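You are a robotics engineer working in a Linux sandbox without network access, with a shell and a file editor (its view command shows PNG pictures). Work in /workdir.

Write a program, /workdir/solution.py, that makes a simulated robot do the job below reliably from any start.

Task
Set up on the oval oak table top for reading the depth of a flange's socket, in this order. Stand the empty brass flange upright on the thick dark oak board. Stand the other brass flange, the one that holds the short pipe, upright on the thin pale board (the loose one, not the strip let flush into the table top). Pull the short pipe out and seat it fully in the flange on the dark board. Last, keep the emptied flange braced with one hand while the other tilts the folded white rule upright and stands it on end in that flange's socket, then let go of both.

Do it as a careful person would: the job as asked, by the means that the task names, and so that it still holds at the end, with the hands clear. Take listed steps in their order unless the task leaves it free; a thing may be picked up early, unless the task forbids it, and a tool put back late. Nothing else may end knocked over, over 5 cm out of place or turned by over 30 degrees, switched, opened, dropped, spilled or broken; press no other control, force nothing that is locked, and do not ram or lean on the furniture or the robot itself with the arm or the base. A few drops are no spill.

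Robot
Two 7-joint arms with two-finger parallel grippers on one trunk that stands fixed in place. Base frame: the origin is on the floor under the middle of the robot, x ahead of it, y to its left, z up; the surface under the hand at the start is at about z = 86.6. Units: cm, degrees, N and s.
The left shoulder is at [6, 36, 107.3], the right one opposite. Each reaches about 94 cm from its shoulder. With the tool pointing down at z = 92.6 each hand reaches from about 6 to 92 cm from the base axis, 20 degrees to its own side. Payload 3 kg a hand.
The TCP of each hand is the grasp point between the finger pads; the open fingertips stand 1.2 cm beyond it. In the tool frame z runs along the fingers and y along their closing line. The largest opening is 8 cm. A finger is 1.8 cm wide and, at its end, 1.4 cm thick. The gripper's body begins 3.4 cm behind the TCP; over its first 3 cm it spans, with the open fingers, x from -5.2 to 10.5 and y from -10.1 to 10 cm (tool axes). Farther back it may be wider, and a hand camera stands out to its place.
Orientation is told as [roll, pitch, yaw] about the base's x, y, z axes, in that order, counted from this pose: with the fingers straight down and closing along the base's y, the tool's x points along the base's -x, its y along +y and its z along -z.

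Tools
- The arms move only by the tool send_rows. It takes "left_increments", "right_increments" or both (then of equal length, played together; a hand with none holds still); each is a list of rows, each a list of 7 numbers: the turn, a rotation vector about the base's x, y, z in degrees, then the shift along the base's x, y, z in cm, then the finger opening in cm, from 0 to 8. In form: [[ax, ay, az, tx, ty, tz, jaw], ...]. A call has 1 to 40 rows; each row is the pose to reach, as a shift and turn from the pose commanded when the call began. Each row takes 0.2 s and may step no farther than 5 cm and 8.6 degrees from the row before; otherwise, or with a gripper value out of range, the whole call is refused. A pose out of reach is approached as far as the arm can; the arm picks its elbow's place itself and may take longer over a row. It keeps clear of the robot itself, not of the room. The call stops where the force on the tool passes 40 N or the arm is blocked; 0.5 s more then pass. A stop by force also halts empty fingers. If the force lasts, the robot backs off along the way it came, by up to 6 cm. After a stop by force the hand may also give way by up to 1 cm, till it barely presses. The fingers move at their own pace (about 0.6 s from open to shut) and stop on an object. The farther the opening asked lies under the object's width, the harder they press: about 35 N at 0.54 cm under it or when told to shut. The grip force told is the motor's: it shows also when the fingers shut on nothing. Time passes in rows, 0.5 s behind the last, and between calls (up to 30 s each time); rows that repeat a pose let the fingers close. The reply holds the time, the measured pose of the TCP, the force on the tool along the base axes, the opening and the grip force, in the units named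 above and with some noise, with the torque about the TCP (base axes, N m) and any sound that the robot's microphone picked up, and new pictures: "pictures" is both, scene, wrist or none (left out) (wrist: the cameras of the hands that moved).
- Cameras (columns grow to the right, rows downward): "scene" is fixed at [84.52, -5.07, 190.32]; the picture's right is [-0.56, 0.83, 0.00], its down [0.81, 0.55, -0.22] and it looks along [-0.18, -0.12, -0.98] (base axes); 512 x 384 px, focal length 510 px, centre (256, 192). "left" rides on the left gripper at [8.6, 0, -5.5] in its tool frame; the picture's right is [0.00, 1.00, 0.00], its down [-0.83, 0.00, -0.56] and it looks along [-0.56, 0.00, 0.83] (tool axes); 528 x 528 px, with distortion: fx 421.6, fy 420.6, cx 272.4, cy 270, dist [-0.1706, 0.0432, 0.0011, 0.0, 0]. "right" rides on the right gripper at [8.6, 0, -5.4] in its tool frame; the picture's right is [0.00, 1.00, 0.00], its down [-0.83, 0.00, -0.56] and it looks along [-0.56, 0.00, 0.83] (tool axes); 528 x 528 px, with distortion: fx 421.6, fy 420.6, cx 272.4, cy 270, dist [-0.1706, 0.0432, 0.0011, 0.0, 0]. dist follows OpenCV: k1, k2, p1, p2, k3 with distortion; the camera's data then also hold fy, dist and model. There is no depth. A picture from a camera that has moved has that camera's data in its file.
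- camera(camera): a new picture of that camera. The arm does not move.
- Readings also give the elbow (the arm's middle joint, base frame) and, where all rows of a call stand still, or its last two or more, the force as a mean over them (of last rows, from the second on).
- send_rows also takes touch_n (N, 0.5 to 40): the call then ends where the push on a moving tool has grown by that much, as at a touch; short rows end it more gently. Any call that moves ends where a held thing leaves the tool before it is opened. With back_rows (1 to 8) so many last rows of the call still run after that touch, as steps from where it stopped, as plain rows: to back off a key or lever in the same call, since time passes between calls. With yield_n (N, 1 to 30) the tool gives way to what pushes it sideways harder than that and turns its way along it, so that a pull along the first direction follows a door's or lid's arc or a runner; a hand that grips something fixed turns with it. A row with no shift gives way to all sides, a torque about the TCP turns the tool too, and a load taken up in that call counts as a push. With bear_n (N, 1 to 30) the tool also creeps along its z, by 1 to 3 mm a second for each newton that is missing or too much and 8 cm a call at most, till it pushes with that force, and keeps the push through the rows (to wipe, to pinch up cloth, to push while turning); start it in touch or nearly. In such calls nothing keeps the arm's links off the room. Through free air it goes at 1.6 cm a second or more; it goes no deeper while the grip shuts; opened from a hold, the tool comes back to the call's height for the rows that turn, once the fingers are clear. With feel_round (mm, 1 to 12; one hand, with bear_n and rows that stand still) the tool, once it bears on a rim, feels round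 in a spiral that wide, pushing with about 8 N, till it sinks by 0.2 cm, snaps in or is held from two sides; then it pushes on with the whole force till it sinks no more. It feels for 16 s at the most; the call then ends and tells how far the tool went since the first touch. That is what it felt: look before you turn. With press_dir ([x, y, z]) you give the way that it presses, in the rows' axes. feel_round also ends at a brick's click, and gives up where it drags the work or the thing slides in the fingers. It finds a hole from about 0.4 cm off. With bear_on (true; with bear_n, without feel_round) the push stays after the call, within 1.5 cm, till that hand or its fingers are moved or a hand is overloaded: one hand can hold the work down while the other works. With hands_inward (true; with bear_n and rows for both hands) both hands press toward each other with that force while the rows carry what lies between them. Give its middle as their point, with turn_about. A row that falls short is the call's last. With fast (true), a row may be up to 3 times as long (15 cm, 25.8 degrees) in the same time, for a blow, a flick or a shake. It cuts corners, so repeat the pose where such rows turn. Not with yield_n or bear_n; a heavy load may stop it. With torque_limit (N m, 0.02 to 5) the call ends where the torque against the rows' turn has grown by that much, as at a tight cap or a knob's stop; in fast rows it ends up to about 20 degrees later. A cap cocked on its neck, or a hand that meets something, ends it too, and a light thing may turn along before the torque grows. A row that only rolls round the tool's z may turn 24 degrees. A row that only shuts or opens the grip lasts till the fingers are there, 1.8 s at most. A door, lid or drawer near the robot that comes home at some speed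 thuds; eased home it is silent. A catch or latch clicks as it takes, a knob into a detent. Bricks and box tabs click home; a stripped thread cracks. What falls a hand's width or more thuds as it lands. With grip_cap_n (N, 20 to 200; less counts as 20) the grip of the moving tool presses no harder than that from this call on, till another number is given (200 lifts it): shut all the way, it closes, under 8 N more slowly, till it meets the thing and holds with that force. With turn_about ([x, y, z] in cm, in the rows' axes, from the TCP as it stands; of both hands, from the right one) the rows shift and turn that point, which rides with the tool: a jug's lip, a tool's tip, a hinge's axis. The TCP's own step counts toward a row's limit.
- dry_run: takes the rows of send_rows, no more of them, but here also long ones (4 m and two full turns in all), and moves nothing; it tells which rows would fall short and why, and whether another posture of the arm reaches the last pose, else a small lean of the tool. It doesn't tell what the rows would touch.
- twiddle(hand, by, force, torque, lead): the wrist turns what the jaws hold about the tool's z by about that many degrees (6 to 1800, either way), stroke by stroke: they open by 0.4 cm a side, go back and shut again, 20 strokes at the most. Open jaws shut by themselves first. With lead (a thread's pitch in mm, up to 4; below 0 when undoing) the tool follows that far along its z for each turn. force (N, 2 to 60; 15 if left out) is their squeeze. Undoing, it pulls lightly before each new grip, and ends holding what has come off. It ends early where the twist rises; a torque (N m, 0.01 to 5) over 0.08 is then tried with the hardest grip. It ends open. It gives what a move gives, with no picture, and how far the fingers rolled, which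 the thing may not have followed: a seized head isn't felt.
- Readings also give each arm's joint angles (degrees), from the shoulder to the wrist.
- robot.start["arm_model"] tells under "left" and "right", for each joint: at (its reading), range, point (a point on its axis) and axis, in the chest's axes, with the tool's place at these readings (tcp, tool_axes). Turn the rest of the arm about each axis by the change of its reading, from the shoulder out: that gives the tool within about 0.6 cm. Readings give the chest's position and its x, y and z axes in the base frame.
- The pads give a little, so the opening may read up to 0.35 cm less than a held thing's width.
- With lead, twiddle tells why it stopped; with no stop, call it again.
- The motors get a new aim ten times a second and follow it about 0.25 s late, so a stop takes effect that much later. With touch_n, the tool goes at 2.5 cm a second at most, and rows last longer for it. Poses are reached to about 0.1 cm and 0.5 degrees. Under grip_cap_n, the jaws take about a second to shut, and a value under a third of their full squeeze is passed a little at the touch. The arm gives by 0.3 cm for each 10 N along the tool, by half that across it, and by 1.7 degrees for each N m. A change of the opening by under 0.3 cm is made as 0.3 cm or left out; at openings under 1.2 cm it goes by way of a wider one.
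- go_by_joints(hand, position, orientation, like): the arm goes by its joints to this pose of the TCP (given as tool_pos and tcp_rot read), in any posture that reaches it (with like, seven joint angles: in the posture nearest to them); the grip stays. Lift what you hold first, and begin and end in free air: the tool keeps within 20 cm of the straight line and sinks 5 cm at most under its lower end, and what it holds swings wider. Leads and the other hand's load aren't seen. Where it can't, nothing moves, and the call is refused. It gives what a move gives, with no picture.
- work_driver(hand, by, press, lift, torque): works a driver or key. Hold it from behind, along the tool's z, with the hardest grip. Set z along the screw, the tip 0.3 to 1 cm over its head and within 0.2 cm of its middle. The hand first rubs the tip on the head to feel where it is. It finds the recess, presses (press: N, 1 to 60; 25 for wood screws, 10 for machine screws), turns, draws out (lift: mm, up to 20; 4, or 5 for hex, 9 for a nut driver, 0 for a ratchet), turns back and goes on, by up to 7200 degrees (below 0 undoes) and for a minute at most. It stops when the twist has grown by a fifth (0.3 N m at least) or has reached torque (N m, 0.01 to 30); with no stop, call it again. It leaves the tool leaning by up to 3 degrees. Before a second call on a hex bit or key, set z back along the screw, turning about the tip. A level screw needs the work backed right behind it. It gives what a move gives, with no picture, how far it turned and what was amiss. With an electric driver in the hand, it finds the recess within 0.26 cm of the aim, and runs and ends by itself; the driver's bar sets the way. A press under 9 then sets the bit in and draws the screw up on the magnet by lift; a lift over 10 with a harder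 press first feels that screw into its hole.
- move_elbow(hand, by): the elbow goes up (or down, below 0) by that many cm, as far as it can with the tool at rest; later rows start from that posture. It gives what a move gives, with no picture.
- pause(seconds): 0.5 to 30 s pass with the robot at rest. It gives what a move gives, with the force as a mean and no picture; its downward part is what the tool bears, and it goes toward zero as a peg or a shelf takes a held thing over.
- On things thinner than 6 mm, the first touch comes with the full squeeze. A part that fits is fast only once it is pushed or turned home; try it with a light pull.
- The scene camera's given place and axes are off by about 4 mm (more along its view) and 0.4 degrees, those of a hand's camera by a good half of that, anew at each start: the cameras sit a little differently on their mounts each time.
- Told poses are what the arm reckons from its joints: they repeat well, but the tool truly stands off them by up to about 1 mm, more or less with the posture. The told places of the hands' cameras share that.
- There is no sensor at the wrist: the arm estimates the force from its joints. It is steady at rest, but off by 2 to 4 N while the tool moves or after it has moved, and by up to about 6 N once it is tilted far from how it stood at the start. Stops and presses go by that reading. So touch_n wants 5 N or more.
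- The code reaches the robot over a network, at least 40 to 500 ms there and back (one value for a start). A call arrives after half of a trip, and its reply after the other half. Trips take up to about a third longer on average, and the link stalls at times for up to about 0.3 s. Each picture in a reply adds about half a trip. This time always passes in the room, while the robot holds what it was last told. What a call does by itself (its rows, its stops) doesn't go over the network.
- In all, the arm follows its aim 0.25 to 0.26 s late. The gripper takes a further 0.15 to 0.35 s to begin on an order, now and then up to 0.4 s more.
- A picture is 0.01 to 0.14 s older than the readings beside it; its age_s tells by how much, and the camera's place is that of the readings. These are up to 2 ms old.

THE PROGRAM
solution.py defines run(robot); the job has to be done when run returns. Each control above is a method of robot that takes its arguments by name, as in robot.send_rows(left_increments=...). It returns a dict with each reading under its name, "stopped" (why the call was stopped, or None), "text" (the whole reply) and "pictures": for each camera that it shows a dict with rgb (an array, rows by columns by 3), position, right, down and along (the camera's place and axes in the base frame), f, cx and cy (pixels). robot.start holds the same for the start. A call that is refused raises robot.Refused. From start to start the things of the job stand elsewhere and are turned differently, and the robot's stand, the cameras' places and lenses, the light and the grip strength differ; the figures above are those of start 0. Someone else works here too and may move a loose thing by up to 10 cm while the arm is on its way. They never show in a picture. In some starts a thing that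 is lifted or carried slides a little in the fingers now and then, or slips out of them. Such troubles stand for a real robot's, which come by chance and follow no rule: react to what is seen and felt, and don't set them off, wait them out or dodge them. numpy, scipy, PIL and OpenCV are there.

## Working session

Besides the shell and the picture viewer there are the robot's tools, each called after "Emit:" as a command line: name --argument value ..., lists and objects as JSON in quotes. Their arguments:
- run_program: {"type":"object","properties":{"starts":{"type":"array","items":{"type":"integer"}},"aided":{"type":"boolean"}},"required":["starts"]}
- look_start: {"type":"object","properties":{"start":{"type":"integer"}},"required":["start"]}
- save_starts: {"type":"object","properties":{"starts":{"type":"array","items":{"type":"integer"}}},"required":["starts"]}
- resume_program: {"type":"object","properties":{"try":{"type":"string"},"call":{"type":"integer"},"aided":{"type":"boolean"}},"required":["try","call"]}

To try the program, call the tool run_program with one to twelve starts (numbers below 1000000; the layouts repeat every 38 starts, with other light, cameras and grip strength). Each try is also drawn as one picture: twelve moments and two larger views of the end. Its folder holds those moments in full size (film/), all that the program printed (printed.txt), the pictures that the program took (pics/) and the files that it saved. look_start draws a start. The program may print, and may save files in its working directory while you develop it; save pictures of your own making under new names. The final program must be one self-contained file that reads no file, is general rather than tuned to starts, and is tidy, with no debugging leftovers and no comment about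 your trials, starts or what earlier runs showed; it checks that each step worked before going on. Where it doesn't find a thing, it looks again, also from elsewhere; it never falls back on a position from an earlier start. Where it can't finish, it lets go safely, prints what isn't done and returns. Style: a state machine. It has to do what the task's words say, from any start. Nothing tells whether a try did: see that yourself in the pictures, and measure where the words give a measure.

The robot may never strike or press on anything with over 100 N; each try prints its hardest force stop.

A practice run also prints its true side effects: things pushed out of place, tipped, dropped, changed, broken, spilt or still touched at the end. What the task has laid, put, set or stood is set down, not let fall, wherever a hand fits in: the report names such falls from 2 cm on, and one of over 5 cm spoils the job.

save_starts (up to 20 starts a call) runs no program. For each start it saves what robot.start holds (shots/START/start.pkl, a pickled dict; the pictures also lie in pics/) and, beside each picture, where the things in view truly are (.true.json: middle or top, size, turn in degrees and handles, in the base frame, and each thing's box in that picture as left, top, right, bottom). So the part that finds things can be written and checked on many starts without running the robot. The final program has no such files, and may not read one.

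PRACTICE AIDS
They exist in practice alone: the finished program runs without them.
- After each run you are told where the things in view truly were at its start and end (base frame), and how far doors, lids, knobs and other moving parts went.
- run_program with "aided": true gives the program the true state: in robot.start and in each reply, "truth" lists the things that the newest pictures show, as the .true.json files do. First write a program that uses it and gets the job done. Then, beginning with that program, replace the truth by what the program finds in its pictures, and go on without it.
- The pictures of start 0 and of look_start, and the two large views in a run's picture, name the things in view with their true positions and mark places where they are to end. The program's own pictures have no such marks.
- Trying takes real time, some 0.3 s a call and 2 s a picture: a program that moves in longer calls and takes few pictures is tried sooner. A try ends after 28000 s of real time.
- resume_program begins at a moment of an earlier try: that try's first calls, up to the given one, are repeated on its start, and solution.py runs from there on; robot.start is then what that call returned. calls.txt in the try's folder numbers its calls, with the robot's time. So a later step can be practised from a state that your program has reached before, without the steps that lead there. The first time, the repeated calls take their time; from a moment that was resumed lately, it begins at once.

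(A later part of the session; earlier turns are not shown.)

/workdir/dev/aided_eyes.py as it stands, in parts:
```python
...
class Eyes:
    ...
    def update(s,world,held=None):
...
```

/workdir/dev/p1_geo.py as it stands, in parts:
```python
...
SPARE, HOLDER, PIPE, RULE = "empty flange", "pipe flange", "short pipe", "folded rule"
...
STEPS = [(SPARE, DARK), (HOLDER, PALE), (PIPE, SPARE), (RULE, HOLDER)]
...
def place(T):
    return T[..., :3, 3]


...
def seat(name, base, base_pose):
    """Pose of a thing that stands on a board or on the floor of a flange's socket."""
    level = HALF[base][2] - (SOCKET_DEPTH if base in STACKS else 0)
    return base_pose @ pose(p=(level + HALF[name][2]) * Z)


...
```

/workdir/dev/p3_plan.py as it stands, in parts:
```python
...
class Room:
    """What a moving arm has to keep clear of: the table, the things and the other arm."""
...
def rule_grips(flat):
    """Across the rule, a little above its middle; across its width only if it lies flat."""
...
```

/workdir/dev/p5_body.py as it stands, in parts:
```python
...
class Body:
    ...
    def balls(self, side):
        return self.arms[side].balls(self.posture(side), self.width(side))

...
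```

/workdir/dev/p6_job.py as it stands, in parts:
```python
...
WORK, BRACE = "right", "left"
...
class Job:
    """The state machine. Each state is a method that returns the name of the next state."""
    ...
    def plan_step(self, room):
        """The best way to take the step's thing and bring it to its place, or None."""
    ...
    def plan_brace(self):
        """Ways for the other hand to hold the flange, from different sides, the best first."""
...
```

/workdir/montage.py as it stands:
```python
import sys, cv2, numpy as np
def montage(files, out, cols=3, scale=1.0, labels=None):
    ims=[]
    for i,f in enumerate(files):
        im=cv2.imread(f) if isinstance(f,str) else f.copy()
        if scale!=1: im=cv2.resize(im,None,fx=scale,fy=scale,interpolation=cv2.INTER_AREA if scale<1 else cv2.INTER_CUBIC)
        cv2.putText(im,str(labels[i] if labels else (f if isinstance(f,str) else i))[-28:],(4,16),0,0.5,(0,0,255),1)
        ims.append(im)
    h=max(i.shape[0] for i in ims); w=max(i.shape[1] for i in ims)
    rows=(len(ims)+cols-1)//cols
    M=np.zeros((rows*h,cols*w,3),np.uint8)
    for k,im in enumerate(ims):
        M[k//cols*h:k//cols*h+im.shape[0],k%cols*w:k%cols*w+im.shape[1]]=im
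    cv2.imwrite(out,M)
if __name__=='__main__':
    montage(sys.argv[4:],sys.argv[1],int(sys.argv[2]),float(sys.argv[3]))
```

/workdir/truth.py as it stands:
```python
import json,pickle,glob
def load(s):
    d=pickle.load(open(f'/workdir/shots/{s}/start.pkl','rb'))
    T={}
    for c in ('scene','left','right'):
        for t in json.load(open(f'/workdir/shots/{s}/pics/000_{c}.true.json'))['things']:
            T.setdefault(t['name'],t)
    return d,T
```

Emit:
run_program --starts '[3,4,6,7,8,9,10,11]' --aided true

```text
start 3: the program ran to its end; ended at 166 s after 61 calls; force stops 0; side effects: none; picture: runs/007_start3/film.png
truly, at the start (base frame, cm): spare flange middle [76.4, -22.6, 93.6], turned -135.0 degrees; dark oak sample middle [85.8, -41.5, 92.3], turned -150.0 degrees; pipe flange middle [87.5, -7.0, 93.6], turned -105.0 degrees; thin test board middle [64.3, -12.0, 91.0], turned -45.0 degrees; short pipe middle [87.5, -7.0, 97.1], turned -125.0 degrees; spare flange socket top [76.4, -22.6, 91.2], turned -147.0 degrees; folding rule middle [59.6, -21.1, 92.1], turned 145.0 degrees; flange socket top [87.5, -7.0, 91.3], turned -135.0 degrees
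truly, at the end (base frame, cm): spare flange middle [85.7, -41.5, 97.4], turned -135.0 degrees; dark oak sample middle [85.8, -41.5, 92.3], turned -150.0 degrees; pipe flange middle [64.5, -12.0, 94.8], turned -105.0 degrees; thin test board middle [64.4, -12.0, 91.0], turned -45.0 degrees; short pipe middle [85.7, -41.5, 100.9], turned -125.0 degrees; spare flange socket top [85.7, -41.5, 95.0], turned -147.0 degrees; folding rule middle [64.6, -12.0, 104.2], turned 37.0 degrees; flange socket top [64.5, -12.0, 92.5], turned -135.0 degrees; wireless charger middle [75.3, 4.9, 88.5], turned -143.0 degrees; foam mounting pad middle [75.2, 4.9, 87.2], turned -143.0 degrees; plywood cover plate middle [89.9, 2.8, 90.1], turned -143.0 degrees
   set down stopped in row 11 (right hand): the force on the tool changed by as mu [ 0.02160487 -0.04021504  0.00010621]
   set down stopped in row 11 (right hand): the force on the tool changed by as mu [ 0.01663984  0.05139062 -0.00104217]
   set down stopped in row 29 (right hand): the force on the tool changed by as mu [0.00989495 0.0598082  0.03      ]
   set down stopped in row 29 (right hand): the force on the tool changed by as mu [-0.07308069 -0.0070742  -0.02391247]

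start 4: the program ran to its end; ended at 173 s after 61 calls; force stops 0; side effects: none; picture: runs/007_start4/film.png
truly, at the start (base frame, cm): spare flange middle [94.2, -24.2, 93.6], turned -164.0 degrees; dark oak sample middle [74.5, -38.7, 92.3], turned -46.0 degrees; pipe flange middle [87.5, 0.0, 93.6], turned -105.0 degrees; thin test board middle [64.4, -4.9, 91.0], turned -45.0 degrees; short pipe middle [87.5, 0.0, 97.1], turned -125.0 degrees; spare flange socket top [94.2, -24.2, 91.2], turned -176.0 degrees; folding rule middle [60.7, -18.2, 92.1], turned -77.0 degrees; flange socket top [87.5, 0.0, 91.3], turned -135.0 degrees; wireless charger middle [75.3, 12.0, 88.5], turned -143.0 degrees; foam mounting pad middle [75.2, 12.0, 87.2], turned -143.0 degrees
truly, at the end (base frame, cm): spare flange middle [74.6, -38.8, 97.4], turned -164.0 degrees; dark oak sample middle [74.5, -38.7, 92.3], turned -46.0 degrees; pipe flange middle [64.4, -4.8, 94.8], turned -107.0 degrees; thin test board middle [64.4, -4.9, 91.0], turned -45.0 degrees; short pipe middle [74.6, -38.8, 100.9], turned -127.0 degrees; spare flange socket top [74.6, -38.8, 95.0], turned -176.0 degrees; folding rule middle [64.5, -4.8, 104.2], turned 86.0 degrees; flange socket top [64.4, -4.8, 92.5], turned -137.0 degrees; wireless charger middle [75.3, 12.0, 88.5], turned -143.0 degrees; foam mounting pad middle [75.2, 12.0, 87.2], turned -143.0 degrees; plywood cover plate middle [89.9, 9.9, 90.1], turned -143.0 degrees
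   set down stopped in row 11 (right hand): the force on the tool changed by as mu [ 0.05347054 -0.08263236  0.02064358]
   set down stopped in row 11 (right hand): the force on the tool changed by as mu [-0.01555388 -0.05186819  2.43452162]
   set down stopped in row 30 (right hand): the force on the tool changed by as mu [-0.01165381 -0.00864722  0.01989385]
   set down stopped in row 30 (right hand): the force on the tool changed by as mu [0.02281619 0.03214879 0.064335  ]

start 6: the program did not end by itself; ended at 104 s after 41 calls; force stops 0; side effects: none; picture: runs/007_start6/film.png
truly, at the start (base frame, cm): spare flange middle [72.8, -19.1, 93.6], turned -135.0 degrees; dark oak sample middle [76.4, -36.8, 92.3], turned -45.0 degrees; pipe flange middle [84.0, -3.5, 93.6], turned -105.0 degrees; thin test board middle [60.8, -8.5, 91.0], turned -45.0 degrees; short pipe middle [84.0, -3.5, 97.1], turned -125.0 degrees; spare flange socket top [72.8, -19.1, 91.2], turned -147.0 degrees; folding rule middle [57.1, -19.9, 92.1], turned 138.0 degrees; flange socket top [84.0, -3.5, 91.3], turned -135.0 degrees; wireless charger middle [71.7, 8.4, 88.5], turned -143.0 degrees; foam mounting pad middle [71.6, 8.5, 87.2], turned -143.0 degrees; plywood cover plate middle [86.3, 6.4, 90.1], turned -143.0 degrees
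truly, at the end (base frame, cm): spare flange middle [76.4, -36.8, 97.4], turned -135.0 degrees; dark oak sample middle [76.4, -36.8, 92.3], turned -45.0 degrees; pipe flange middle [60.8, -8.5, 94.8], turned -105.0 degrees; thin test board middle [60.8, -8.5, 91.0], turned -45.0 degrees; short pipe middle [76.5, -36.8, 100.9], turned -125.0 degrees; folding rule middle [57.1, -19.9, 92.1], turned 138.0 degrees; flange socket top [60.8, -8.5, 92.5], turned -135.0 degrees; oak table top middle [100.5, -45.4, 88.5], turned -143.0 degrees; wireless charger middle [71.7, 8.4, 88.5], turned -143.0 degrees
   set down stopped in row 11 (right hand): the force on the tool changed by as mu [ 0.07076073  0.02051413 -0.00993018]
   set down stopped in row 11 (right hand): the force on the tool changed by as mu [-0.0599963  -0.04980658 -0.01999874]
   set down stopped in row 30 (right hand): the force on the tool changed by as mu [-0.00678057  0.02678098  0.04016399]

start 7: the program ran to its end; ended at 204 s after 73 calls; force stops 0; side effects: none; picture: runs/007_start7/film.png
truly, at the start (base frame, cm): spare flange middle [76.4, -15.6, 93.6], turned -135.0 degrees; dark oak sample middle [76.4, -41.2, 92.3], turned 133.0 degrees; pipe flange middle [87.5, 0.0, 93.6], turned -105.0 degrees; thin test board middle [64.3, -4.9, 91.0], turned -45.0 degrees; short pipe middle [87.5, 0.0, 97.1], turned -125.0 degrees; spare flange socket top [76.4, -15.6, 91.2], turned -147.0 degrees; folding rule middle [69.2, -32.8, 92.1], turned 55.0 degrees; flange socket top [87.5, 0.0, 91.3], turned -135.0 degrees; wireless charger middle [75.3, 12.0, 88.5], turned -143.0 degrees; foam mounting pad middle [75.2, 12.0, 87.2], turned -143.0 degrees; plywood cover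 plate middle [89.9, 9.9, 90.1], turned -143.0 degrees
truly, at the end (base frame, cm): spare flange middle [76.5, -41.1, 97.4], turned -135.0 degrees; dark oak sample middle [76.4, -41.2, 92.3], turned 133.0 degrees; pipe flange middle [64.4, -4.9, 94.8], turned -106.0 degrees; thin test board middle [64.3, -4.9, 91.0], turned -45.0 degrees; short pipe middle [76.5, -41.1, 100.9], turned -125.0 degrees; spare flange socket top [76.5, -41.1, 95.0], turned -147.0 degrees; folding rule middle [64.3, -4.8, 104.2], turned -151.0 degrees; flange socket top [64.4, -4.9, 92.5], turned -135.0 degrees; wireless charger middle [75.3, 12.0, 88.5], turned -143.0 degrees; foam mounting pad middle [75.2, 12.0, 87.2], turned -143.0 degrees; plywood cover plate middle [89.9, 9.9, 90.1], turned -143.0 degrees
t18.4 ('grasp', 'empty flange') MOVED empty flange [ 7.3 -2.9  0. ] hand at 8
grasp: the right fingers closed to 0.0 cm
   set down stopped in row 11 (right hand): the force on the tool changed by as mu [-2.47457901e-03  2.28814421e-02  9.39974194e-06]
   set down stopped in row 10 (right hand): the force on the tool changed by as mu [ 0.01267369 -0.04595322 -0.02802316]
   set down stopped in row 29 (right hand): the force on the tool changed by as mu [-4.17990225e-02 -7.60537253e-05 -5.88019348e-05]
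   set down stopped in row 29 (right hand): the force on the tool changed by as mu [ 0.00483799 -0.01669561  0.08419294]

start 8: the program ran to its end; ended at 39 s after 17 calls; force stops 0; side effects: none; picture: runs/007_start8/film.png
truly, at the start (base frame, cm): spare flange middle [72.8, -19.1, 93.6], turned -135.0 degrees; dark oak sample middle [82.4, -37.5, 92.3], turned -85.0 degrees; pipe flange middle [84.0, -3.5, 93.6], turned -105.0 degrees; thin test board middle [60.8, -8.5, 91.0], turned -45.0 degrees; short pipe middle [84.0, -3.5, 97.1], turned -125.0 degrees; spare flange socket top [72.8, -19.1, 91.2], turned -147.0 degrees; folding rule middle [59.1, -27.2, 92.1], turned 139.0 degrees; flange socket top [84.0, -3.5, 91.3], turned -135.0 degrees; wireless charger middle [71.7, 8.4, 88.5], turned -143.0 degrees; foam mounting pad middle [71.6, 8.5, 87.2], turned -143.0 degrees
truly, at the end (base frame, cm): spare flange middle [82.4, -37.5, 97.4], turned -135.0 degrees; dark oak sample middle [82.4, -37.5, 92.3], turned -85.0 degrees; pipe flange middle [84.0, -3.5, 93.6], turned -105.0 degrees; thin test board middle [60.8, -8.5, 91.0], turned -45.0 degrees; short pipe middle [84.0, -3.5, 97.1], turned -125.0 degrees; spare flange socket top [82.4, -37.5, 95.0], turned -147.0 degrees; folding rule middle [59.1, -27.2, 92.1], turned 139.0 degrees; flange socket top [84.0, -3.5, 91.3], turned -135.0 degrees; oak table top middle [100.5, -45.4, 88.5], turned -143.0 degrees; wireless charger middle [71.7, 8.4, 88.5], turned -143.0 degrees
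   set down stopped in row 11 (right hand): the force on the tool changed by as mu [ 0.01586076 -0.03002937 -0.02      ]
release: the right hand fell short by 3.9 cm
recover: the right hand fell short by 3.7 cm

start 9: the program did not end by itself; ended at 107 s after 39 calls; force stops 0; side effects: none; picture: runs/007_start9/film.png
truly, at the start (base frame, cm): spare flange middle [76.4, -15.6, 93.6], turned -135.0 degrees; dark oak sample middle [87.9, -31.7, 92.3], turned -16.0 degrees; pipe flange middle [87.5, 0.0, 93.6], turned -105.0 degrees; thin test board middle [64.3, -4.9, 91.0], turned -45.0 degrees; short pipe middle [87.5, 0.0, 97.1], turned -125.0 degrees; spare flange socket top [76.4, -15.6, 91.2], turned -147.0 degrees; folding rule middle [61.0, -20.4, 92.1], turned 144.0 degrees; flange socket top [87.5, 0.0, 91.3], turned -135.0 degrees; wireless charger middle [75.3, 12.0, 88.5], turned -143.0 degrees; foam mounting pad middle [75.2, 12.0, 87.2], turned -143.0 degrees; plywood cover plate middle [89.9, 9.9, 90.1], turned -143.0 degrees
truly, at the end (base frame, cm): spare flange middle [87.9, -31.8, 97.4], turned -135.0 degrees; dark oak sample middle [87.9, -31.7, 92.3], turned -16.0 degrees; pipe flange middle [64.4, -4.8, 94.8], turned -106.0 degrees; thin test board middle [64.3, -4.9, 91.0], turned -45.0 degrees; short pipe middle [87.9, -31.9, 100.9], turned -125.0 degrees; folding rule middle [61.0, -20.4, 92.1], turned 144.0 degrees; flange socket top [64.4, -4.8, 92.5], turned -135.0 degrees; oak table top middle [104.0, -41.8, 88.5], turned -143.0 degrees
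   set down stopped in row 12 (right hand): the force on the tool changed by as mu [ 0.07999968 -0.04856779  0.01000121]
   set down stopped in row 11 (right hand): the force on the tool changed by as mu [-0.04857133  0.00856634  0.01      ]
   set down stopped in row 30 (right hand): the force on the tool changed by as mu [-0.01991695 -0.01935933  0.05015534]

start 10: the program ran to its end; ended at 172 s after 64 calls; force stops 0; side effects: none; picture: runs/007_start10/film.png
truly, at the start (base frame, cm): spare flange middle [76.4, -22.6, 93.6], turned -135.0 degrees; dark oak sample middle [94.8, -33.0, 92.3], turned -144.0 degrees; pipe flange middle [87.5, -7.0, 93.6], turned -105.0 degrees; thin test board middle [64.3, -12.0, 91.0], turned -45.0 degrees; short pipe middle [87.5, -7.0, 97.1], turned -125.0 degrees; spare flange socket top [76.4, -22.6, 91.2], turned -147.0 degrees; folding rule middle [66.9, -37.6, 92.1], turned 176.0 degrees; flange socket top [87.5, -7.0, 91.3], turned -135.0 degrees; wireless charger middle [75.3, 4.9, 88.5], turned -143.0 degrees; foam mounting pad middle [75.2, 4.9, 87.2], turned -143.0 degrees; plywood cover plate middle [89.9, 2.8, 90.1], turned -143.0 degrees; paint brush middle [59.0, 40.0, 86.8], turned 45.0 degrees
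truly, at the end (base frame, cm): spare flange middle [94.8, -32.8, 97.4], turned -135.0 degrees; dark oak sample middle [94.8, -33.0, 92.3], turned -144.0 degrees; pipe flange middle [64.3, -12.0, 94.8], turned -106.0 degrees; thin test board middle [64.3, -12.0, 91.0], turned -45.0 degrees; short pipe middle [94.8, -32.8, 100.9], turned -135.0 degrees; folding rule middle [64.3, -12.0, 104.2], turned -154.0 degrees; wireless charger middle [75.3, 4.9, 88.5], turned -143.0 degrees; foam mounting pad middle [75.2, 4.9, 87.2], turned -143.0 degrees; plywood cover plate middle [89.9, 2.8, 90.1], turned -143.0 degrees
   set down stopped in row 11 (right hand): the force on the tool changed by as mu [ 0.01206486 -0.01476708 -0.0002425 ]
   set down stopped in row 11 (right hand): the force on the tool changed by as mu [-0.00340865 -0.05340865  0.01110034]
   set down stopped in row 13 (right hand): the force on the tool changed by as mu [ 0.04046221 -0.01944694  5.62031857]
   set down stopped in row 29 (right hand): the force on the tool changed by as mu [ 0.03015128 -0.035185    0.10457387]

start 11: the program ran to its end; ended at 172 s after 64 calls; force stops 0; side effects: none; picture: runs/007_start11/film.png
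truly, at the start (base frame, cm): spare flange middle [76.4, -22.6, 93.6], turned -135.0 degrees; dark oak sample middle [78.3, -46.8, 92.3], turned 168.0 degrees; pipe flange middle [87.5, -7.0, 93.6], turned -105.0 degrees; thin test board middle [64.3, -12.0, 91.0], turned -45.0 degrees; short pipe middle [87.5, -7.0, 97.1], turned -125.0 degrees; spare flange socket top [76.4, -22.6, 91.2], turned -147.0 degrees; folding rule middle [60.9, -28.1, 92.1], turned 161.0 degrees; flange socket top [87.5, -7.0, 91.3], turned -135.0 degrees; wireless charger middle [75.3, 4.9, 88.5], turned -143.0 degrees; foam mounting pad middle [75.2, 4.9, 87.2], turned -143.0 degrees
truly, at the end (base frame, cm): spare flange middle [78.3, -46.8, 97.4], turned -135.0 degrees; dark oak sample middle [78.3, -46.8, 92.3], turned 168.0 degrees; pipe flange middle [64.3, -12.0, 94.8], turned -110.0 degrees; thin test board middle [64.3, -12.0, 91.0], turned -45.0 degrees; short pipe middle [78.2, -46.8, 100.9], turned -129.0 degrees; folding rule middle [64.2, -12.0, 104.2], turned 52.0 degrees; flange socket top [64.3, -12.0, 92.5], turned -139.0 degrees; wireless charger middle [75.3, 4.9, 88.5], turned -143.0 degrees; foam mounting pad middle [75.2, 4.9, 87.2], turned -143.0 degrees; plywood cover plate middle [89.9, 2.8, 90.1], turned -143.0 degrees
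   set down stopped in row 11 (right hand): the force on the tool changed by as mu [ 0.01849863 -0.01646697  0.01969594]
   set down stopped in row 9 (right hand): the force on the tool changed by as muc [ 0.01761288 -0.0255806   0.60712399]
   set down stopped in row 30 (right hand): the force on the tool changed by as mu [-6.00000000e-02 -1.00000000e-02 -1.42108547e-14]
   set down stopped in row 29 (right hand): the force on the tool changed by as mu [0.0405798  0.00790214 0.05053657]
```

```bash
cd /workdir; ls runs/007_start6; tail -5 runs/007_start6/printed.txt; tail -8 runs/007_start6/trace.txt | cut -c1-220; echo; tail -12 runs/007_start8/trace.txt | cut -c1-220; echo; sed -n 1,22p runs/007_start7/trace.txt | cut -c1-220; echo; grep -n -A8 "'pipe flange')" runs/007_start4/trace.txt | sed -n 1,40p | cut -c1-220
```

```text
calls.txt
film
film.png
pics
printed.txt
solution.py
trace.txt
   set down stopped in row 11 (right hand): the force on the tool changed by as mu [ 0.07076073  0.02051413 -0.00993018]
   set down stopped in row 11 (right hand): the force on the tool changed by as mu [-0.0599963  -0.04980658 -0.01999874]
   set down stopped in row 30 (right hand): the force on the tool changed by as mu [-0.00678057  0.02678098  0.04016399]
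t91.4 ('set_down', 'short pipe') send_rows right 1 [76.41, -36.75, 112.56] F [-1.2, 0.7, -3.8] w 4.83 43.0  
     truth short pipe [76.4, -36.8, 109.2] -125.0 0 [103.3, 115.1] in hand [ 0.  -0.   3.4]
t97.9 ('set_down', 'short pipe') send_rows right 30 [76.43, -36.72, 104.3] F [-0.6, 0.2, -3.3] w 4.83 43.6 stopped in row 30 (right hand): the force on the tool changed by as much as was asked; the 
     truth short pipe [76.4, -36.8, 101.0] -125.0 0 [95.1, 106.8] in hand [ 0.1 -0.   3.3]
t99.0 ('set_down', 'short pipe') pause right 0 [76.43, -36.72, 104.3] F [-0.7, 0.2, -3.3] w 4.83 43.0  
t100.3 ('release', 'short pipe') send_rows right 2 [76.44, -36.72, 104.31] F [-0.7, 0.4, -0.8] w 7.53 0.0  
t102.9 ('release', 'short pipe') send_rows right 10 [76.37, -36.69, 115.31] F [-1.6, -0.6, -0.1] w 7.53 0.1  
t103.7 ('release', 'short pipe') send_rows right 1 [76.37, -36.73, 115.95] F [-1.9, 0.0, -0.4] w 7.53 0.1  

t24.4 ('carry', 'empty flange') send_rows right 18 [82.4, -37.54, 100.81] F [-1.3, -0.3, -7.4] w 6.59 35.1  
     truth empty flange [82.3, -37.6, 100.0] -135.0 0 [96.8, 103.3] in hand [ 0.1 -0.   0.8]
t25.4 ('set_down', 'empty flange') send_rows right 1 [82.5, -37.44, 100.94] F [-0.4, -0.1, -7.4] w 6.59 35.0  
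     truth empty flange [82.5, -37.5, 100.1] -135.0 0 [96.9, 103.4] in hand [ 0.  -0.1  0.8]
t28.5 ('set_down', 'empty flange') send_rows right 12 [82.45, -37.51, 98.24] F [-0.6, 0.3, -6.8] w 6.59 35.9 stopped in row 11 (right hand): the force on the tool changed by as much as was asked; the 
     truth empty flange [82.4, -37.5, 97.5] -135.0 0 [94.2, 100.7] in hand [0.  0.  0.7]
t29.8 ('set_down', 'empty flange') pause right 0 [82.45, -37.51, 98.24] F [-1.0, -0.1, -6.6] w 6.59 34.7  
t31.4 ('release', 'empty flange') send_rows right 2 [82.47, -37.51, 98.24] F [-0.5, -0.7, -1.3] w 7.98 0.0  
t34.3 ('release', 'empty flange') send_rows right 10 [82.38, -37.51, 109.23] F [-1.5, -0.3, -0.9] w 7.98 0.0  
t35.6 ('release', 'empty flange') send_rows right 3 [82.28, -37.49, 112.14] F [-0.6, 0.3, -0.5] w 7.98 0.0  
t37.9 ('recover', 'empty flange') pause right 0 [82.26, -37.5, 112.14] F [-0.5, 0.3, -0.5] w 7.98 0.1  
t39.0 ('recover', 'empty flange') send_rows right 2 [82.18, -37.5, 112.34] F [-0.1, -1.1, -0.7] w 7.98 0.0  

t2.3 ('survey', None) go_by_joints left 0 [51.96, 22.02, 125.99] F [0.5, -0.1, 0.6] w 8.01 0.2  
t4.5 ('survey', None) go_by_joints right 0 [56.04, -31.02, 128.0] F [0.1, 0.6, 0.8] w 8.01 0.1  
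t8.1 ('approach', 'empty flange') go_by_joints right 0 [67.86, -24.42, 123.5] F [2.3, -0.1, 1.7] w 8.01 0.2  
t10.6 ('approach', 'empty flange') go_by_joints right 0 [76.42, -15.63, 115.96] F [-0.4, 0.1, 0.8] w 8.01 0.0  
t12.3 ('approach', 'empty flange') send_rows right 5 [76.38, -15.59, 105.45] F [0.2, -0.8, 1.8] w 8.01 0.1  
t18.4 ('grasp', 'empty flange') send_rows right 25 [76.41, -15.57, 94.39] F [1.2, -0.2, 1.4] w 8.01 0.0  
     truth empty flange [83.7, -18.5, 93.6] -135.0 0 [90.4, 96.9] in hand [ 7.8 -1.1  0.8]
t20.3 ('grasp', 'empty flange') send_rows right 2 [76.41, -15.58, 94.36] F [1.1, -0.4, 1.6] w 0.0 15.5  
t22.6 ('recover', 'empty flange') pause right 0 [76.41, -15.58, 94.36] F [1.1, -0.5, 1.4] w 0.0 15.7  
t25.3 ('recover', 'empty flange') send_rows right 10 [76.34, -15.59, 115.99] F [0.2, 1.2, -1.0] w 0.0 15.8  
t27.3 ('recover', 'empty flange') send_rows right 2 [76.34, -15.59, 115.99] F [0.1, 1.2, -0.8] w 8.01 0.0  
t28.2 ('recover', 'empty flange') send_rows left 1 [51.98, 22.01, 126.47] F [0.3, -0.6, -1.1] w 8.01 0.0  
t29.4 ('recover', 'empty flange') send_rows left 2 [51.99, 22.0, 126.47] F [0.3, -0.5, -1.0] w 8.01 0.2  
t31.9 ('survey', 'empty flange') go_by_joints right 0 [67.75, -24.23, 123.61] F [1.1, -0.3, -0.2] w 8.01 0.0  
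t34.3 ('survey', 'empty flange') go_by_joints right 0 [55.94, -31.0, 127.98] F [1.6, 0.9, 1.5] w 8.01 0.1  
t37.7 ('approach', 'empty flange') go_by_joints right 0 [80.86, -17.86, 116.07] F [-0.6, -0.5, 2.3] w 8.01 0.0  
t40.2 ('approach', 'empty flange') send_rows right 5 [80.9, -17.65, 105.13] F [-0.1, 1.7, 1.8] w 8.01 0.1  
t46.2 ('grasp', 'empty flange') send_rows right 25 [83.66, -18.49, 94.44] F [-0.6, 0.1, 1.3] w 8.01 0.1  
t48.3 ('grasp', 'empty flange') send_rows right 2 [83.68, -18.47, 94.44] F [-3.6, -0.3, 4.4] w 6.57 19.9  
t50.6 ('carry', 'empty flange') send_rows right 4 [83.7, -18.46, 97.05] F [1.1, -0.1, -4.8] w 6.57 20.3  
     truth empty flange [83.8, -18.4, 96.3] -135.0 0 [93.0, 99.5] in hand [0.1 0.1 0.7]
t56.3 ('carry', 'empty flange') send_rows right 21 [76.46, -41.22, 100.81] F [0.0, 0.8, -5.3] w 6.57 19.5  

19:t39.1 ('approach', 'pipe flange') go_by_joints right 0 [77.42, 2.77, 116.02] F [-1.0, -0.3, 0.6] w 7.98 0.1  
20:t41.1 ('approach', 'pipe flange') send_rows right 7 [77.39, 2.6, 100.52] F [-2.6, 0.8, 1.9] w 7.98 0.0  
21:t47.1 ('grasp', 'pipe flange') send_rows right 25 [87.03, 0.17, 95.52] F [-1.3, 0.5, 1.2] w 7.98 0.1  
22:t49.0 ('grasp', 'pipe flange') send_rows right 2 [87.02, 0.17, 95.52] F [0.1, 1.2, 1.0] w 6.6 20.2  
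23:t50.5 ('carry', 'pipe flange') send_rows right 4 [87.04, 0.12, 98.07] F [0.9, 2.1, -9.8] w 6.6 19.7  
24-     truth pipe flange [87.6, 0.0, 96.0] -105.0 0 [92.8, 99.3] in hand [-1.6 -0.   1.4]
25-     truth short pipe [87.6, 0.0, 99.5] -125.0 0 [93.7, 105.4] in hand [ 1.5 -0.  -0.1]
26:t55.4 ('carry', 'pipe flange') send_rows right 21 [63.93, -4.72, 101.83] F [-1.0, 0.1, -9.3] w 6.58 20.0  
27-     truth pipe flange [64.4, -4.8, 99.0] -106.0 0 [95.8, 102.3] in hand [-2.3 -0.   1.7]
28-     truth short pipe [64.5, -4.8, 102.5] -126.0 0 [96.7, 108.4] in hand [ 0.9 -0.1  0.2]
29:t56.3 ('set_down', 'pipe flange') send_rows right 1 [63.91, -4.77, 101.81] F [-0.7, 0.1, -9.1] w 6.6 20.4  
30-     truth short pipe [64.4, -4.9, 102.4] -126.0 0 [96.6, 108.3] in hand [ 0.8 -0.   0.2]
31:t59.4 ('set_down', 'pipe flange') send_rows right 20 [63.88, -4.81, 99.15] F [-0.2, 1.6, -8.0] w 6.6 20.5 stopped in row 11 (right hand): the force on the tool changed by as much as was asked; the 
32-     truth pipe flange [64.5, -5.0, 95.3] -106.0 2 [91.7, 98.8] in hand [-3.2  0.   2.2]
33-     truth short pipe [64.4, -4.9, 98.8] -126.0 2 [92.8, 104.7] in hand [-0.1 -0.   0.6]
34-     truth folded rule [60.3, -18.2, 92.1] -73.0 0 [90.4, 93.8] in hand [-6.4 13.8  3. ]
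35:t60.5 ('set_down', 'pipe flange') pause right 0 [63.93, -4.73, 99.22] F [-1.6, 1.0, 2.8] w 6.58 19.7  
36-     truth pipe flange [64.4, -4.9, 94.8] -107.0 0 [91.6, 98.1] in hand [-3.8  0.   2.3]
37-     truth short pipe [64.4, -4.9, 98.3] -127.0 0 [92.5, 104.2] in hand [-0.6  0.   0.8]
38:t62.0 ('release', 'pipe flange') send_rows right 2 [63.93, -4.74, 99.23] F [-0.8, 1.6, 2.5] w 7.98 0.0  
39:t64.7 ('release', 'pipe flange') send_rows right 10 [54.24, -2.12, 103.96] F [-1.1, -1.2, 1.1] w 7.98 0.1  
40:t66.6 ('release', 'pipe flange') send_rows right 6 [54.24, -2.21, 116.03] F [-0.6, 0.8, 0.6] w 7.98 0.0  
41-t70.0 ('approach', 'short pipe') go_by_joints right 0 [61.53, -6.55, 116.18] F [-1.6, 1.7, 1.2] w 7.98 0.0  
42-t71.8 ('approach', 'short pipe') go_by_joints right 0 [64.43, -4.86, 116.04] F [0.3, -0.4, -0.7] w 7.98 0.0  
43-t72.9 ('approach', 'short pipe') send_rows right 2 [64.36, -5.02, 112.58] F [-1.7, 0.7, 0.0] w 7.47 0.0  
44-t78.9 ('grasp', 'short pipe') send_rows right 25 [64.46, -4.84, 101.63] F [-0.4, -0.2, 0.9] w 7.47 0.0  
45-t81.0 ('grasp', 'short pipe') send_rows right 2 [64.42, -4.82, 101.65] F [-1.7, 0.0, -0.1] w 4.81 20.2  
46-t83.9 ('carry', 'short pipe') send_rows right 11 [64.43, -4.86, 109.82] F [0.8, 0.9, -4.7] w 4.81 19.9  
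47-     truth short pipe [64.4, -4.9, 106.5] -127.0 0 [100.7, 112.4] in hand [0.  0.  3.3]
48-t89.8 ('carry', 'short pipe') send_rows right 26 [74.68, -38.71, 112.4] F [-0.3, -0.1, -3.9] w 4.81 20.1  
```

```bash
cd /workdir; grep  "'short pipe')\|truth short" runs/007_start10/trace.txt | cut -c1-220; echo; grep  "'pipe flange')\|truth pipe" runs/007_start11/trace.txt | cut -c1-220; tail -3 runs/007_start6/calls.txt; tail -3 runs/007_start9/calls.txt
```

```text
     truth short pipe [87.4, -6.9, 99.6] -126.0 0 [93.8, 105.5] in hand [ 2.2 -0.1 -0.4]
     truth short pipe [64.2, -12.0, 101.0] -126.0 1 [95.1, 106.9] in hand [ 2.2 -0.1 -0.5]
     truth short pipe [64.1, -12.0, 100.9] -126.0 0 [95.1, 106.8] in hand [ 2.2 -0.1 -0.5]
     truth short pipe [64.2, -12.0, 98.3] -126.0 0 [92.5, 104.2] in hand [ 2.2 -0.1 -0.4]
t66.2 ('approach', 'short pipe') go_by_joints right 0 [56.41, -15.37, 115.36] F [0.6, -0.8, -0.2] w 7.99 0.0  
t68.4 ('approach', 'short pipe') go_by_joints right 0 [56.93, -12.02, 116.02] F [0.7, 0.5, -1.5] w 7.99 0.0  
t69.6 ('approach', 'short pipe') send_rows right 3 [56.77, -12.02, 110.55] F [0.4, -0.3, -0.4] w 7.49 0.1  
t75.4 ('grasp', 'short pipe') send_rows right 25 [64.07, -11.95, 102.27] F [0.6, 0.6, -0.9] w 7.49 0.0  
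t77.3 ('grasp', 'short pipe') send_rows right 2 [64.03, -11.96, 102.27] F [0.8, 0.9, -1.1] w 4.75 28.9  
t80.0 ('carry', 'short pipe') send_rows right 11 [64.03, -11.94, 110.42] F [1.7, -0.3, -6.1] w 4.75 29.0  
     truth short pipe [64.2, -11.9, 106.5] -126.0 0 [100.6, 112.3] in hand [2.4 0.  3.1]
t86.4 ('carry', 'short pipe') send_rows right 29 [94.57, -32.83, 113.08] F [1.3, 1.8, -5.3] w 4.75 29.0  
     truth short pipe [94.8, -32.7, 109.2] -126.0 0 [103.3, 115.0] in hand [2.3 0.1 3.1]
t87.2 ('set_down', 'short pipe') send_rows right 1 [94.71, -32.8, 113.05] F [0.7, 0.7, -5.6] w 4.75 29.2  
     truth short pipe [94.9, -32.6, 109.1] -126.0 0 [103.3, 115.0] in hand [2.4 0.2 3.2]
t90.3 ('set_down', 'short pipe') send_rows right 30 [94.67, -32.85, 110.47] F [2.0, 0.0, -3.5] w 4.75 28.6 stopped in row 13 (right hand): the force on the tool changed by as much as was asked; the 
     truth short pipe [94.9, -32.6, 106.5] -126.0 0 [100.7, 112.4] in hand [2.4 0.2 3.2]
t91.4 ('set_down', 'short pipe') pause right 0 [94.67, -32.85, 110.47] F [1.9, 0.2, -4.5] w 4.75 29.1  
t92.8 ('release', 'short pipe') send_rows right 2 [94.68, -32.88, 110.49] F [1.7, -0.6, -1.3] w 7.57 0.9  
     truth short pipe [94.7, -33.4, 106.2] -126.0 8 [100.0, 112.4] in hand [ 2.7 -0.6  3.3]
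t95.3 ('release', 'short pipe') send_rows right 10 [87.63, -32.85, 118.86] F [1.6, 0.3, -1.9] w 7.55 0.1  
     truth short pipe [94.8, -32.8, 100.9] -135.0 0 [95.1, 106.8] in hand [ 6.  -0.1 18.4]
t96.1 ('release', 'short pipe') send_rows right 1 [87.62, -32.85, 119.37] F [0.3, -0.6, -2.2] w 7.55 0.1  

t34.7 ('approach', 'pipe flange') go_by_joints right 0 [83.27, -23.25, 118.0] F [0.6, 0.0, 0.0] w 8.0 0.1  
t36.8 ('approach', 'pipe flange') go_by_joints right 0 [80.08, -14.35, 115.93] F [-0.1, 0.7, 1.6] w 8.0 0.1  
t38.7 ('approach', 'pipe flange') send_rows right 7 [80.17, -14.41, 99.93] F [0.4, 1.3, 2.2] w 8.0 0.1  
t44.5 ('grasp', 'pipe flange') send_rows right 25 [87.08, -7.4, 94.97] F [0.4, 0.8, 1.8] w 8.0 0.1  
t46.4 ('grasp', 'pipe flange') send_rows right 2 [87.11, -7.43, 94.92] F [0.6, 1.4, 1.4] w 6.5 27.6  
t48.5 ('carry', 'pipe flange') send_rows right 4 [87.06, -7.34, 97.51] F [0.4, 0.2, -9.6] w 6.5 27.0  
     truth pipe flange [87.5, -6.9, 96.2] -106.0 0 [93.0, 99.5] in hand [-0.9  0.   1.1]
t53.0 ('carry', 'pipe flange') send_rows right 19 [63.92, -12.39, 98.79] F [0.0, 0.4, -8.0] w 6.5 27.2  
     truth pipe flange [64.3, -12.0, 97.5] -106.0 0 [94.2, 100.8] in hand [-0.9 -0.   1.1]
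t53.8 ('set_down', 'pipe flange') send_rows right 1 [63.89, -12.47, 98.77] F [0.3, 0.2, -8.0] w 6.5 26.9  
t56.2 ('set_down', 'pipe flange') send_rows right 12 [63.9, -12.45, 96.72] F [0.0, 1.2, -6.2] w 6.43 25.1 stopped in row 9 (right hand): the force on the tool changed by as much as was asked; the  
     truth pipe flange [64.3, -12.1, 94.8] -109.0 0 [91.6, 98.1] in hand [-1.5  0.   1.3]
t57.3 ('set_down', 'pipe flange') pause right 0 [63.86, -12.42, 96.77] F [0.6, 0.3, -5.1] w 6.43 25.0  
     truth pipe flange [64.2, -12.1, 94.9] -110.0 1 [91.6, 98.2] in hand [-1.5  0.   1.2]
t59.4 ('release', 'pipe flange') send_rows right 2 [63.87, -12.49, 96.61] F [0.7, 0.1, 2.1] w 8.0 0.0  
     truth pipe flange [64.3, -12.0, 94.8] -110.0 0 [91.6, 98.1] in hand [-1.3 -0.   1.4]
t61.9 ('release', 'pipe flange') send_rows right 10 [56.85, -19.4, 101.39] F [0.1, 0.3, 2.2] w 8.0 0.1  
t63.9 ('release', 'pipe flange') send_rows right 7 [56.97, -19.42, 116.11] F [1.0, 0.8, 0.9] w 8.0 0.1  
39 100.3 s send_rows
40 102.9 s send_rows
41 103.7 s send_rows
37 102.8 s send_rows
38 105.6 s send_rows
39 106.7 s send_rows
```

```bash
cd /workdir; cat dev/t3.py; free -m; cat > dev/t4.py <<'E'
import sys,time,resource
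sys.path.insert(0,'/workdir')
src=''.join(open(f'/workdir/dev/{f}.py').read() for f in('p1_geo','p2_arm','p3_plan','aided_eyes','p5_body','p6_job'))
exec(src)
from truth import load
class R:
    Refused=Exception
for s in map(int,sys.argv[1:]):
    d,T=load(s); r=R(); r.start=dict(d,truth=list(T.values()))
    job=Job(r); job.eyes.update(job.world); w=job.world
    job.inland=(place(w[SPARE])+place(w[HOLDER]))/2
    for n,b in STEPS[:3]: w[n]=seat(n,b,w[b])
    job.name,job.base=STEPS[3]; job.grips=rule_grips(False)
    t=time.time()
    for bp in job.plan_brace():
        other=job.body.arms[BRACE].balls(bp.posture,6.6)
        p=job.plan_step(Room(w.items(),other)); print(s,time.time()-t,p and p.cost,resource.getrusage(0).ru_maxrss/1e3)
        if p: break
E
cd /tmp; python3 /workdir/dev/t4.py 6 9 3
```

```text
import time,sys
for f in ('p1_geo','p2_arm','p3_plan'): exec(open(f'dev/{f}.py').read())
sys.path.insert(0,'.'); import truth as TR
np.set_printoptions(precision=1,suppress=True,linewidth=200)
def world_of(T):
    c=lambda n:np.array(T[n]['centre'],float)
    W={SPARE:pose(p=c('spare flange')*[1,1,0]+[0,0,93.65]),HOLDER:pose(p=c('pipe flange')*[1,1,0]+[0,0,93.65]),PIPE:pose(p=c('short pipe')),
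       DARK:pose(turn(Z,T['dark oak sample']['yaw']+90.),c('dark oak sample')),PALE:pose(turn(Z,T['thin test board']['yaw']),c('thin test board')),
       RULE:pose(turn(Z,T['folding rule']['yaw'])@turn(Y,90.),c('folding rule'))}
    return W
def desc(T):
    z=T[:3,2]; return 'az%.0f tilt%.0f up%d'%(np.degrees(np.arctan2(z[1],z[0])),np.degrees(np.arccos(-z[2])),T[2,0]>0.01)
for s in map(int,sys.argv[1:]):
    d,T=TR.load(s); W=world_of(T); R=Arm('right',d); L=Arm('left',d)
    park=L.balls(np.array([-3.8,-20.,14.7,115.7,5.3,83.5,9.5]),8)
    inland=(place(W[SPARE])+place(W[HOLDER]))/2
    print('start',s)
    for name,base in STEPS:
        t=time.time(); other=park
        if name==RULE:
            br=find_reaches(L,Room(W.items(),R.balls(np.array([0,-20.,0,115.7,0,83.5,0]),8)).plus(RULE,seat(RULE,HOLDER,W[HOLDER])),HOLDER,W[HOLDER],brace_grips())
            br.sort(key=lambda r:r.cost+2*(1+(r.thing@r.grip)[1,2]))
            print('  brace',len(br),desc(br[0].thing@br[0].grip),br[0].posture,'%.1f'%br[0].cost); other=L.balls(br[0].posture,6.6)
        room=Room(W.items(),other); goal=place(seat(name,base,W[base]))
        g={SPARE:flange_grips(False),HOLDER:flange_grips(True),PIPE:pipe_grips(),RULE:rule_grips(False)}[name]
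        riders=[PIPE] if name==HOLDER else []
        for Tn in ([W[name],W[name]@UPSIDE_DOWN] if name==RULE else [W[name]]):
            re=find_reaches(R,room.without(*riders),name,Tn,g)
            lift=(SOCKET_DEPTH*(name==PIPE)+HEADROOM)*Z; rise=HEADROOM+SOCKET_DEPTH*(base in STACKS)
            rest=room.without(name,*riders)
            routes=find_routes(rest,name,Tn,goal,rise,lift,np.arange(-270,271,30.) if name==RULE else np.arange(-75,76,15.),inland)
            c=find_carry(R,rest,re,routes,g.width)
            if c is None: print('  ',name,'NONE',len(re),len(routes[0]))
            else: print('  ',name,len(re),len(routes[0]),desc(Tn@c.reach.grip),'->',desc(c.keys[-1]@c.reach.grip),'h%.1f'%c.reach.grip[2,3],c.reach.posture,'cost %.1f %.1f'%(c.reach.cost,c.cost),place(c.keys[3]),'%.1fs'%(time.time()-t))
        W[name]=pose(p=goal)
        if name==HOLDER: W[PIPE]=seat(PIPE,HOLDER,W[HOLDER])
               total        used        free      shared  buff/cache   available
Mem:            3984         314        3718          13         152        3670
Swap:              0           0           0
6 5.168964385986328 6.151401364218819 2351.892
9 5.998090982437134 6.188409623232462 2351.892
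3 4.487825870513916 8.603583204123673 2489.58
```

```bash
cd /workdir; python3 - <<'E'
import pickle,cv2,numpy as np
from montage import montage
m,c,log=pickle.load(open('runs/006_start2/log.pkl','rb'))
g=lambda i,c:cv2.cvtColor(log[i]['pics'][c]['rgb'],cv2.COLOR_RGB2BGR)
montage([g(19,'left'),g(9,'right'),g(16,'right'),g(4,'right'),g(0,'right'),g(20,'left')],'view/m.png',3,1.25)
E
```

```text
(no output)
```

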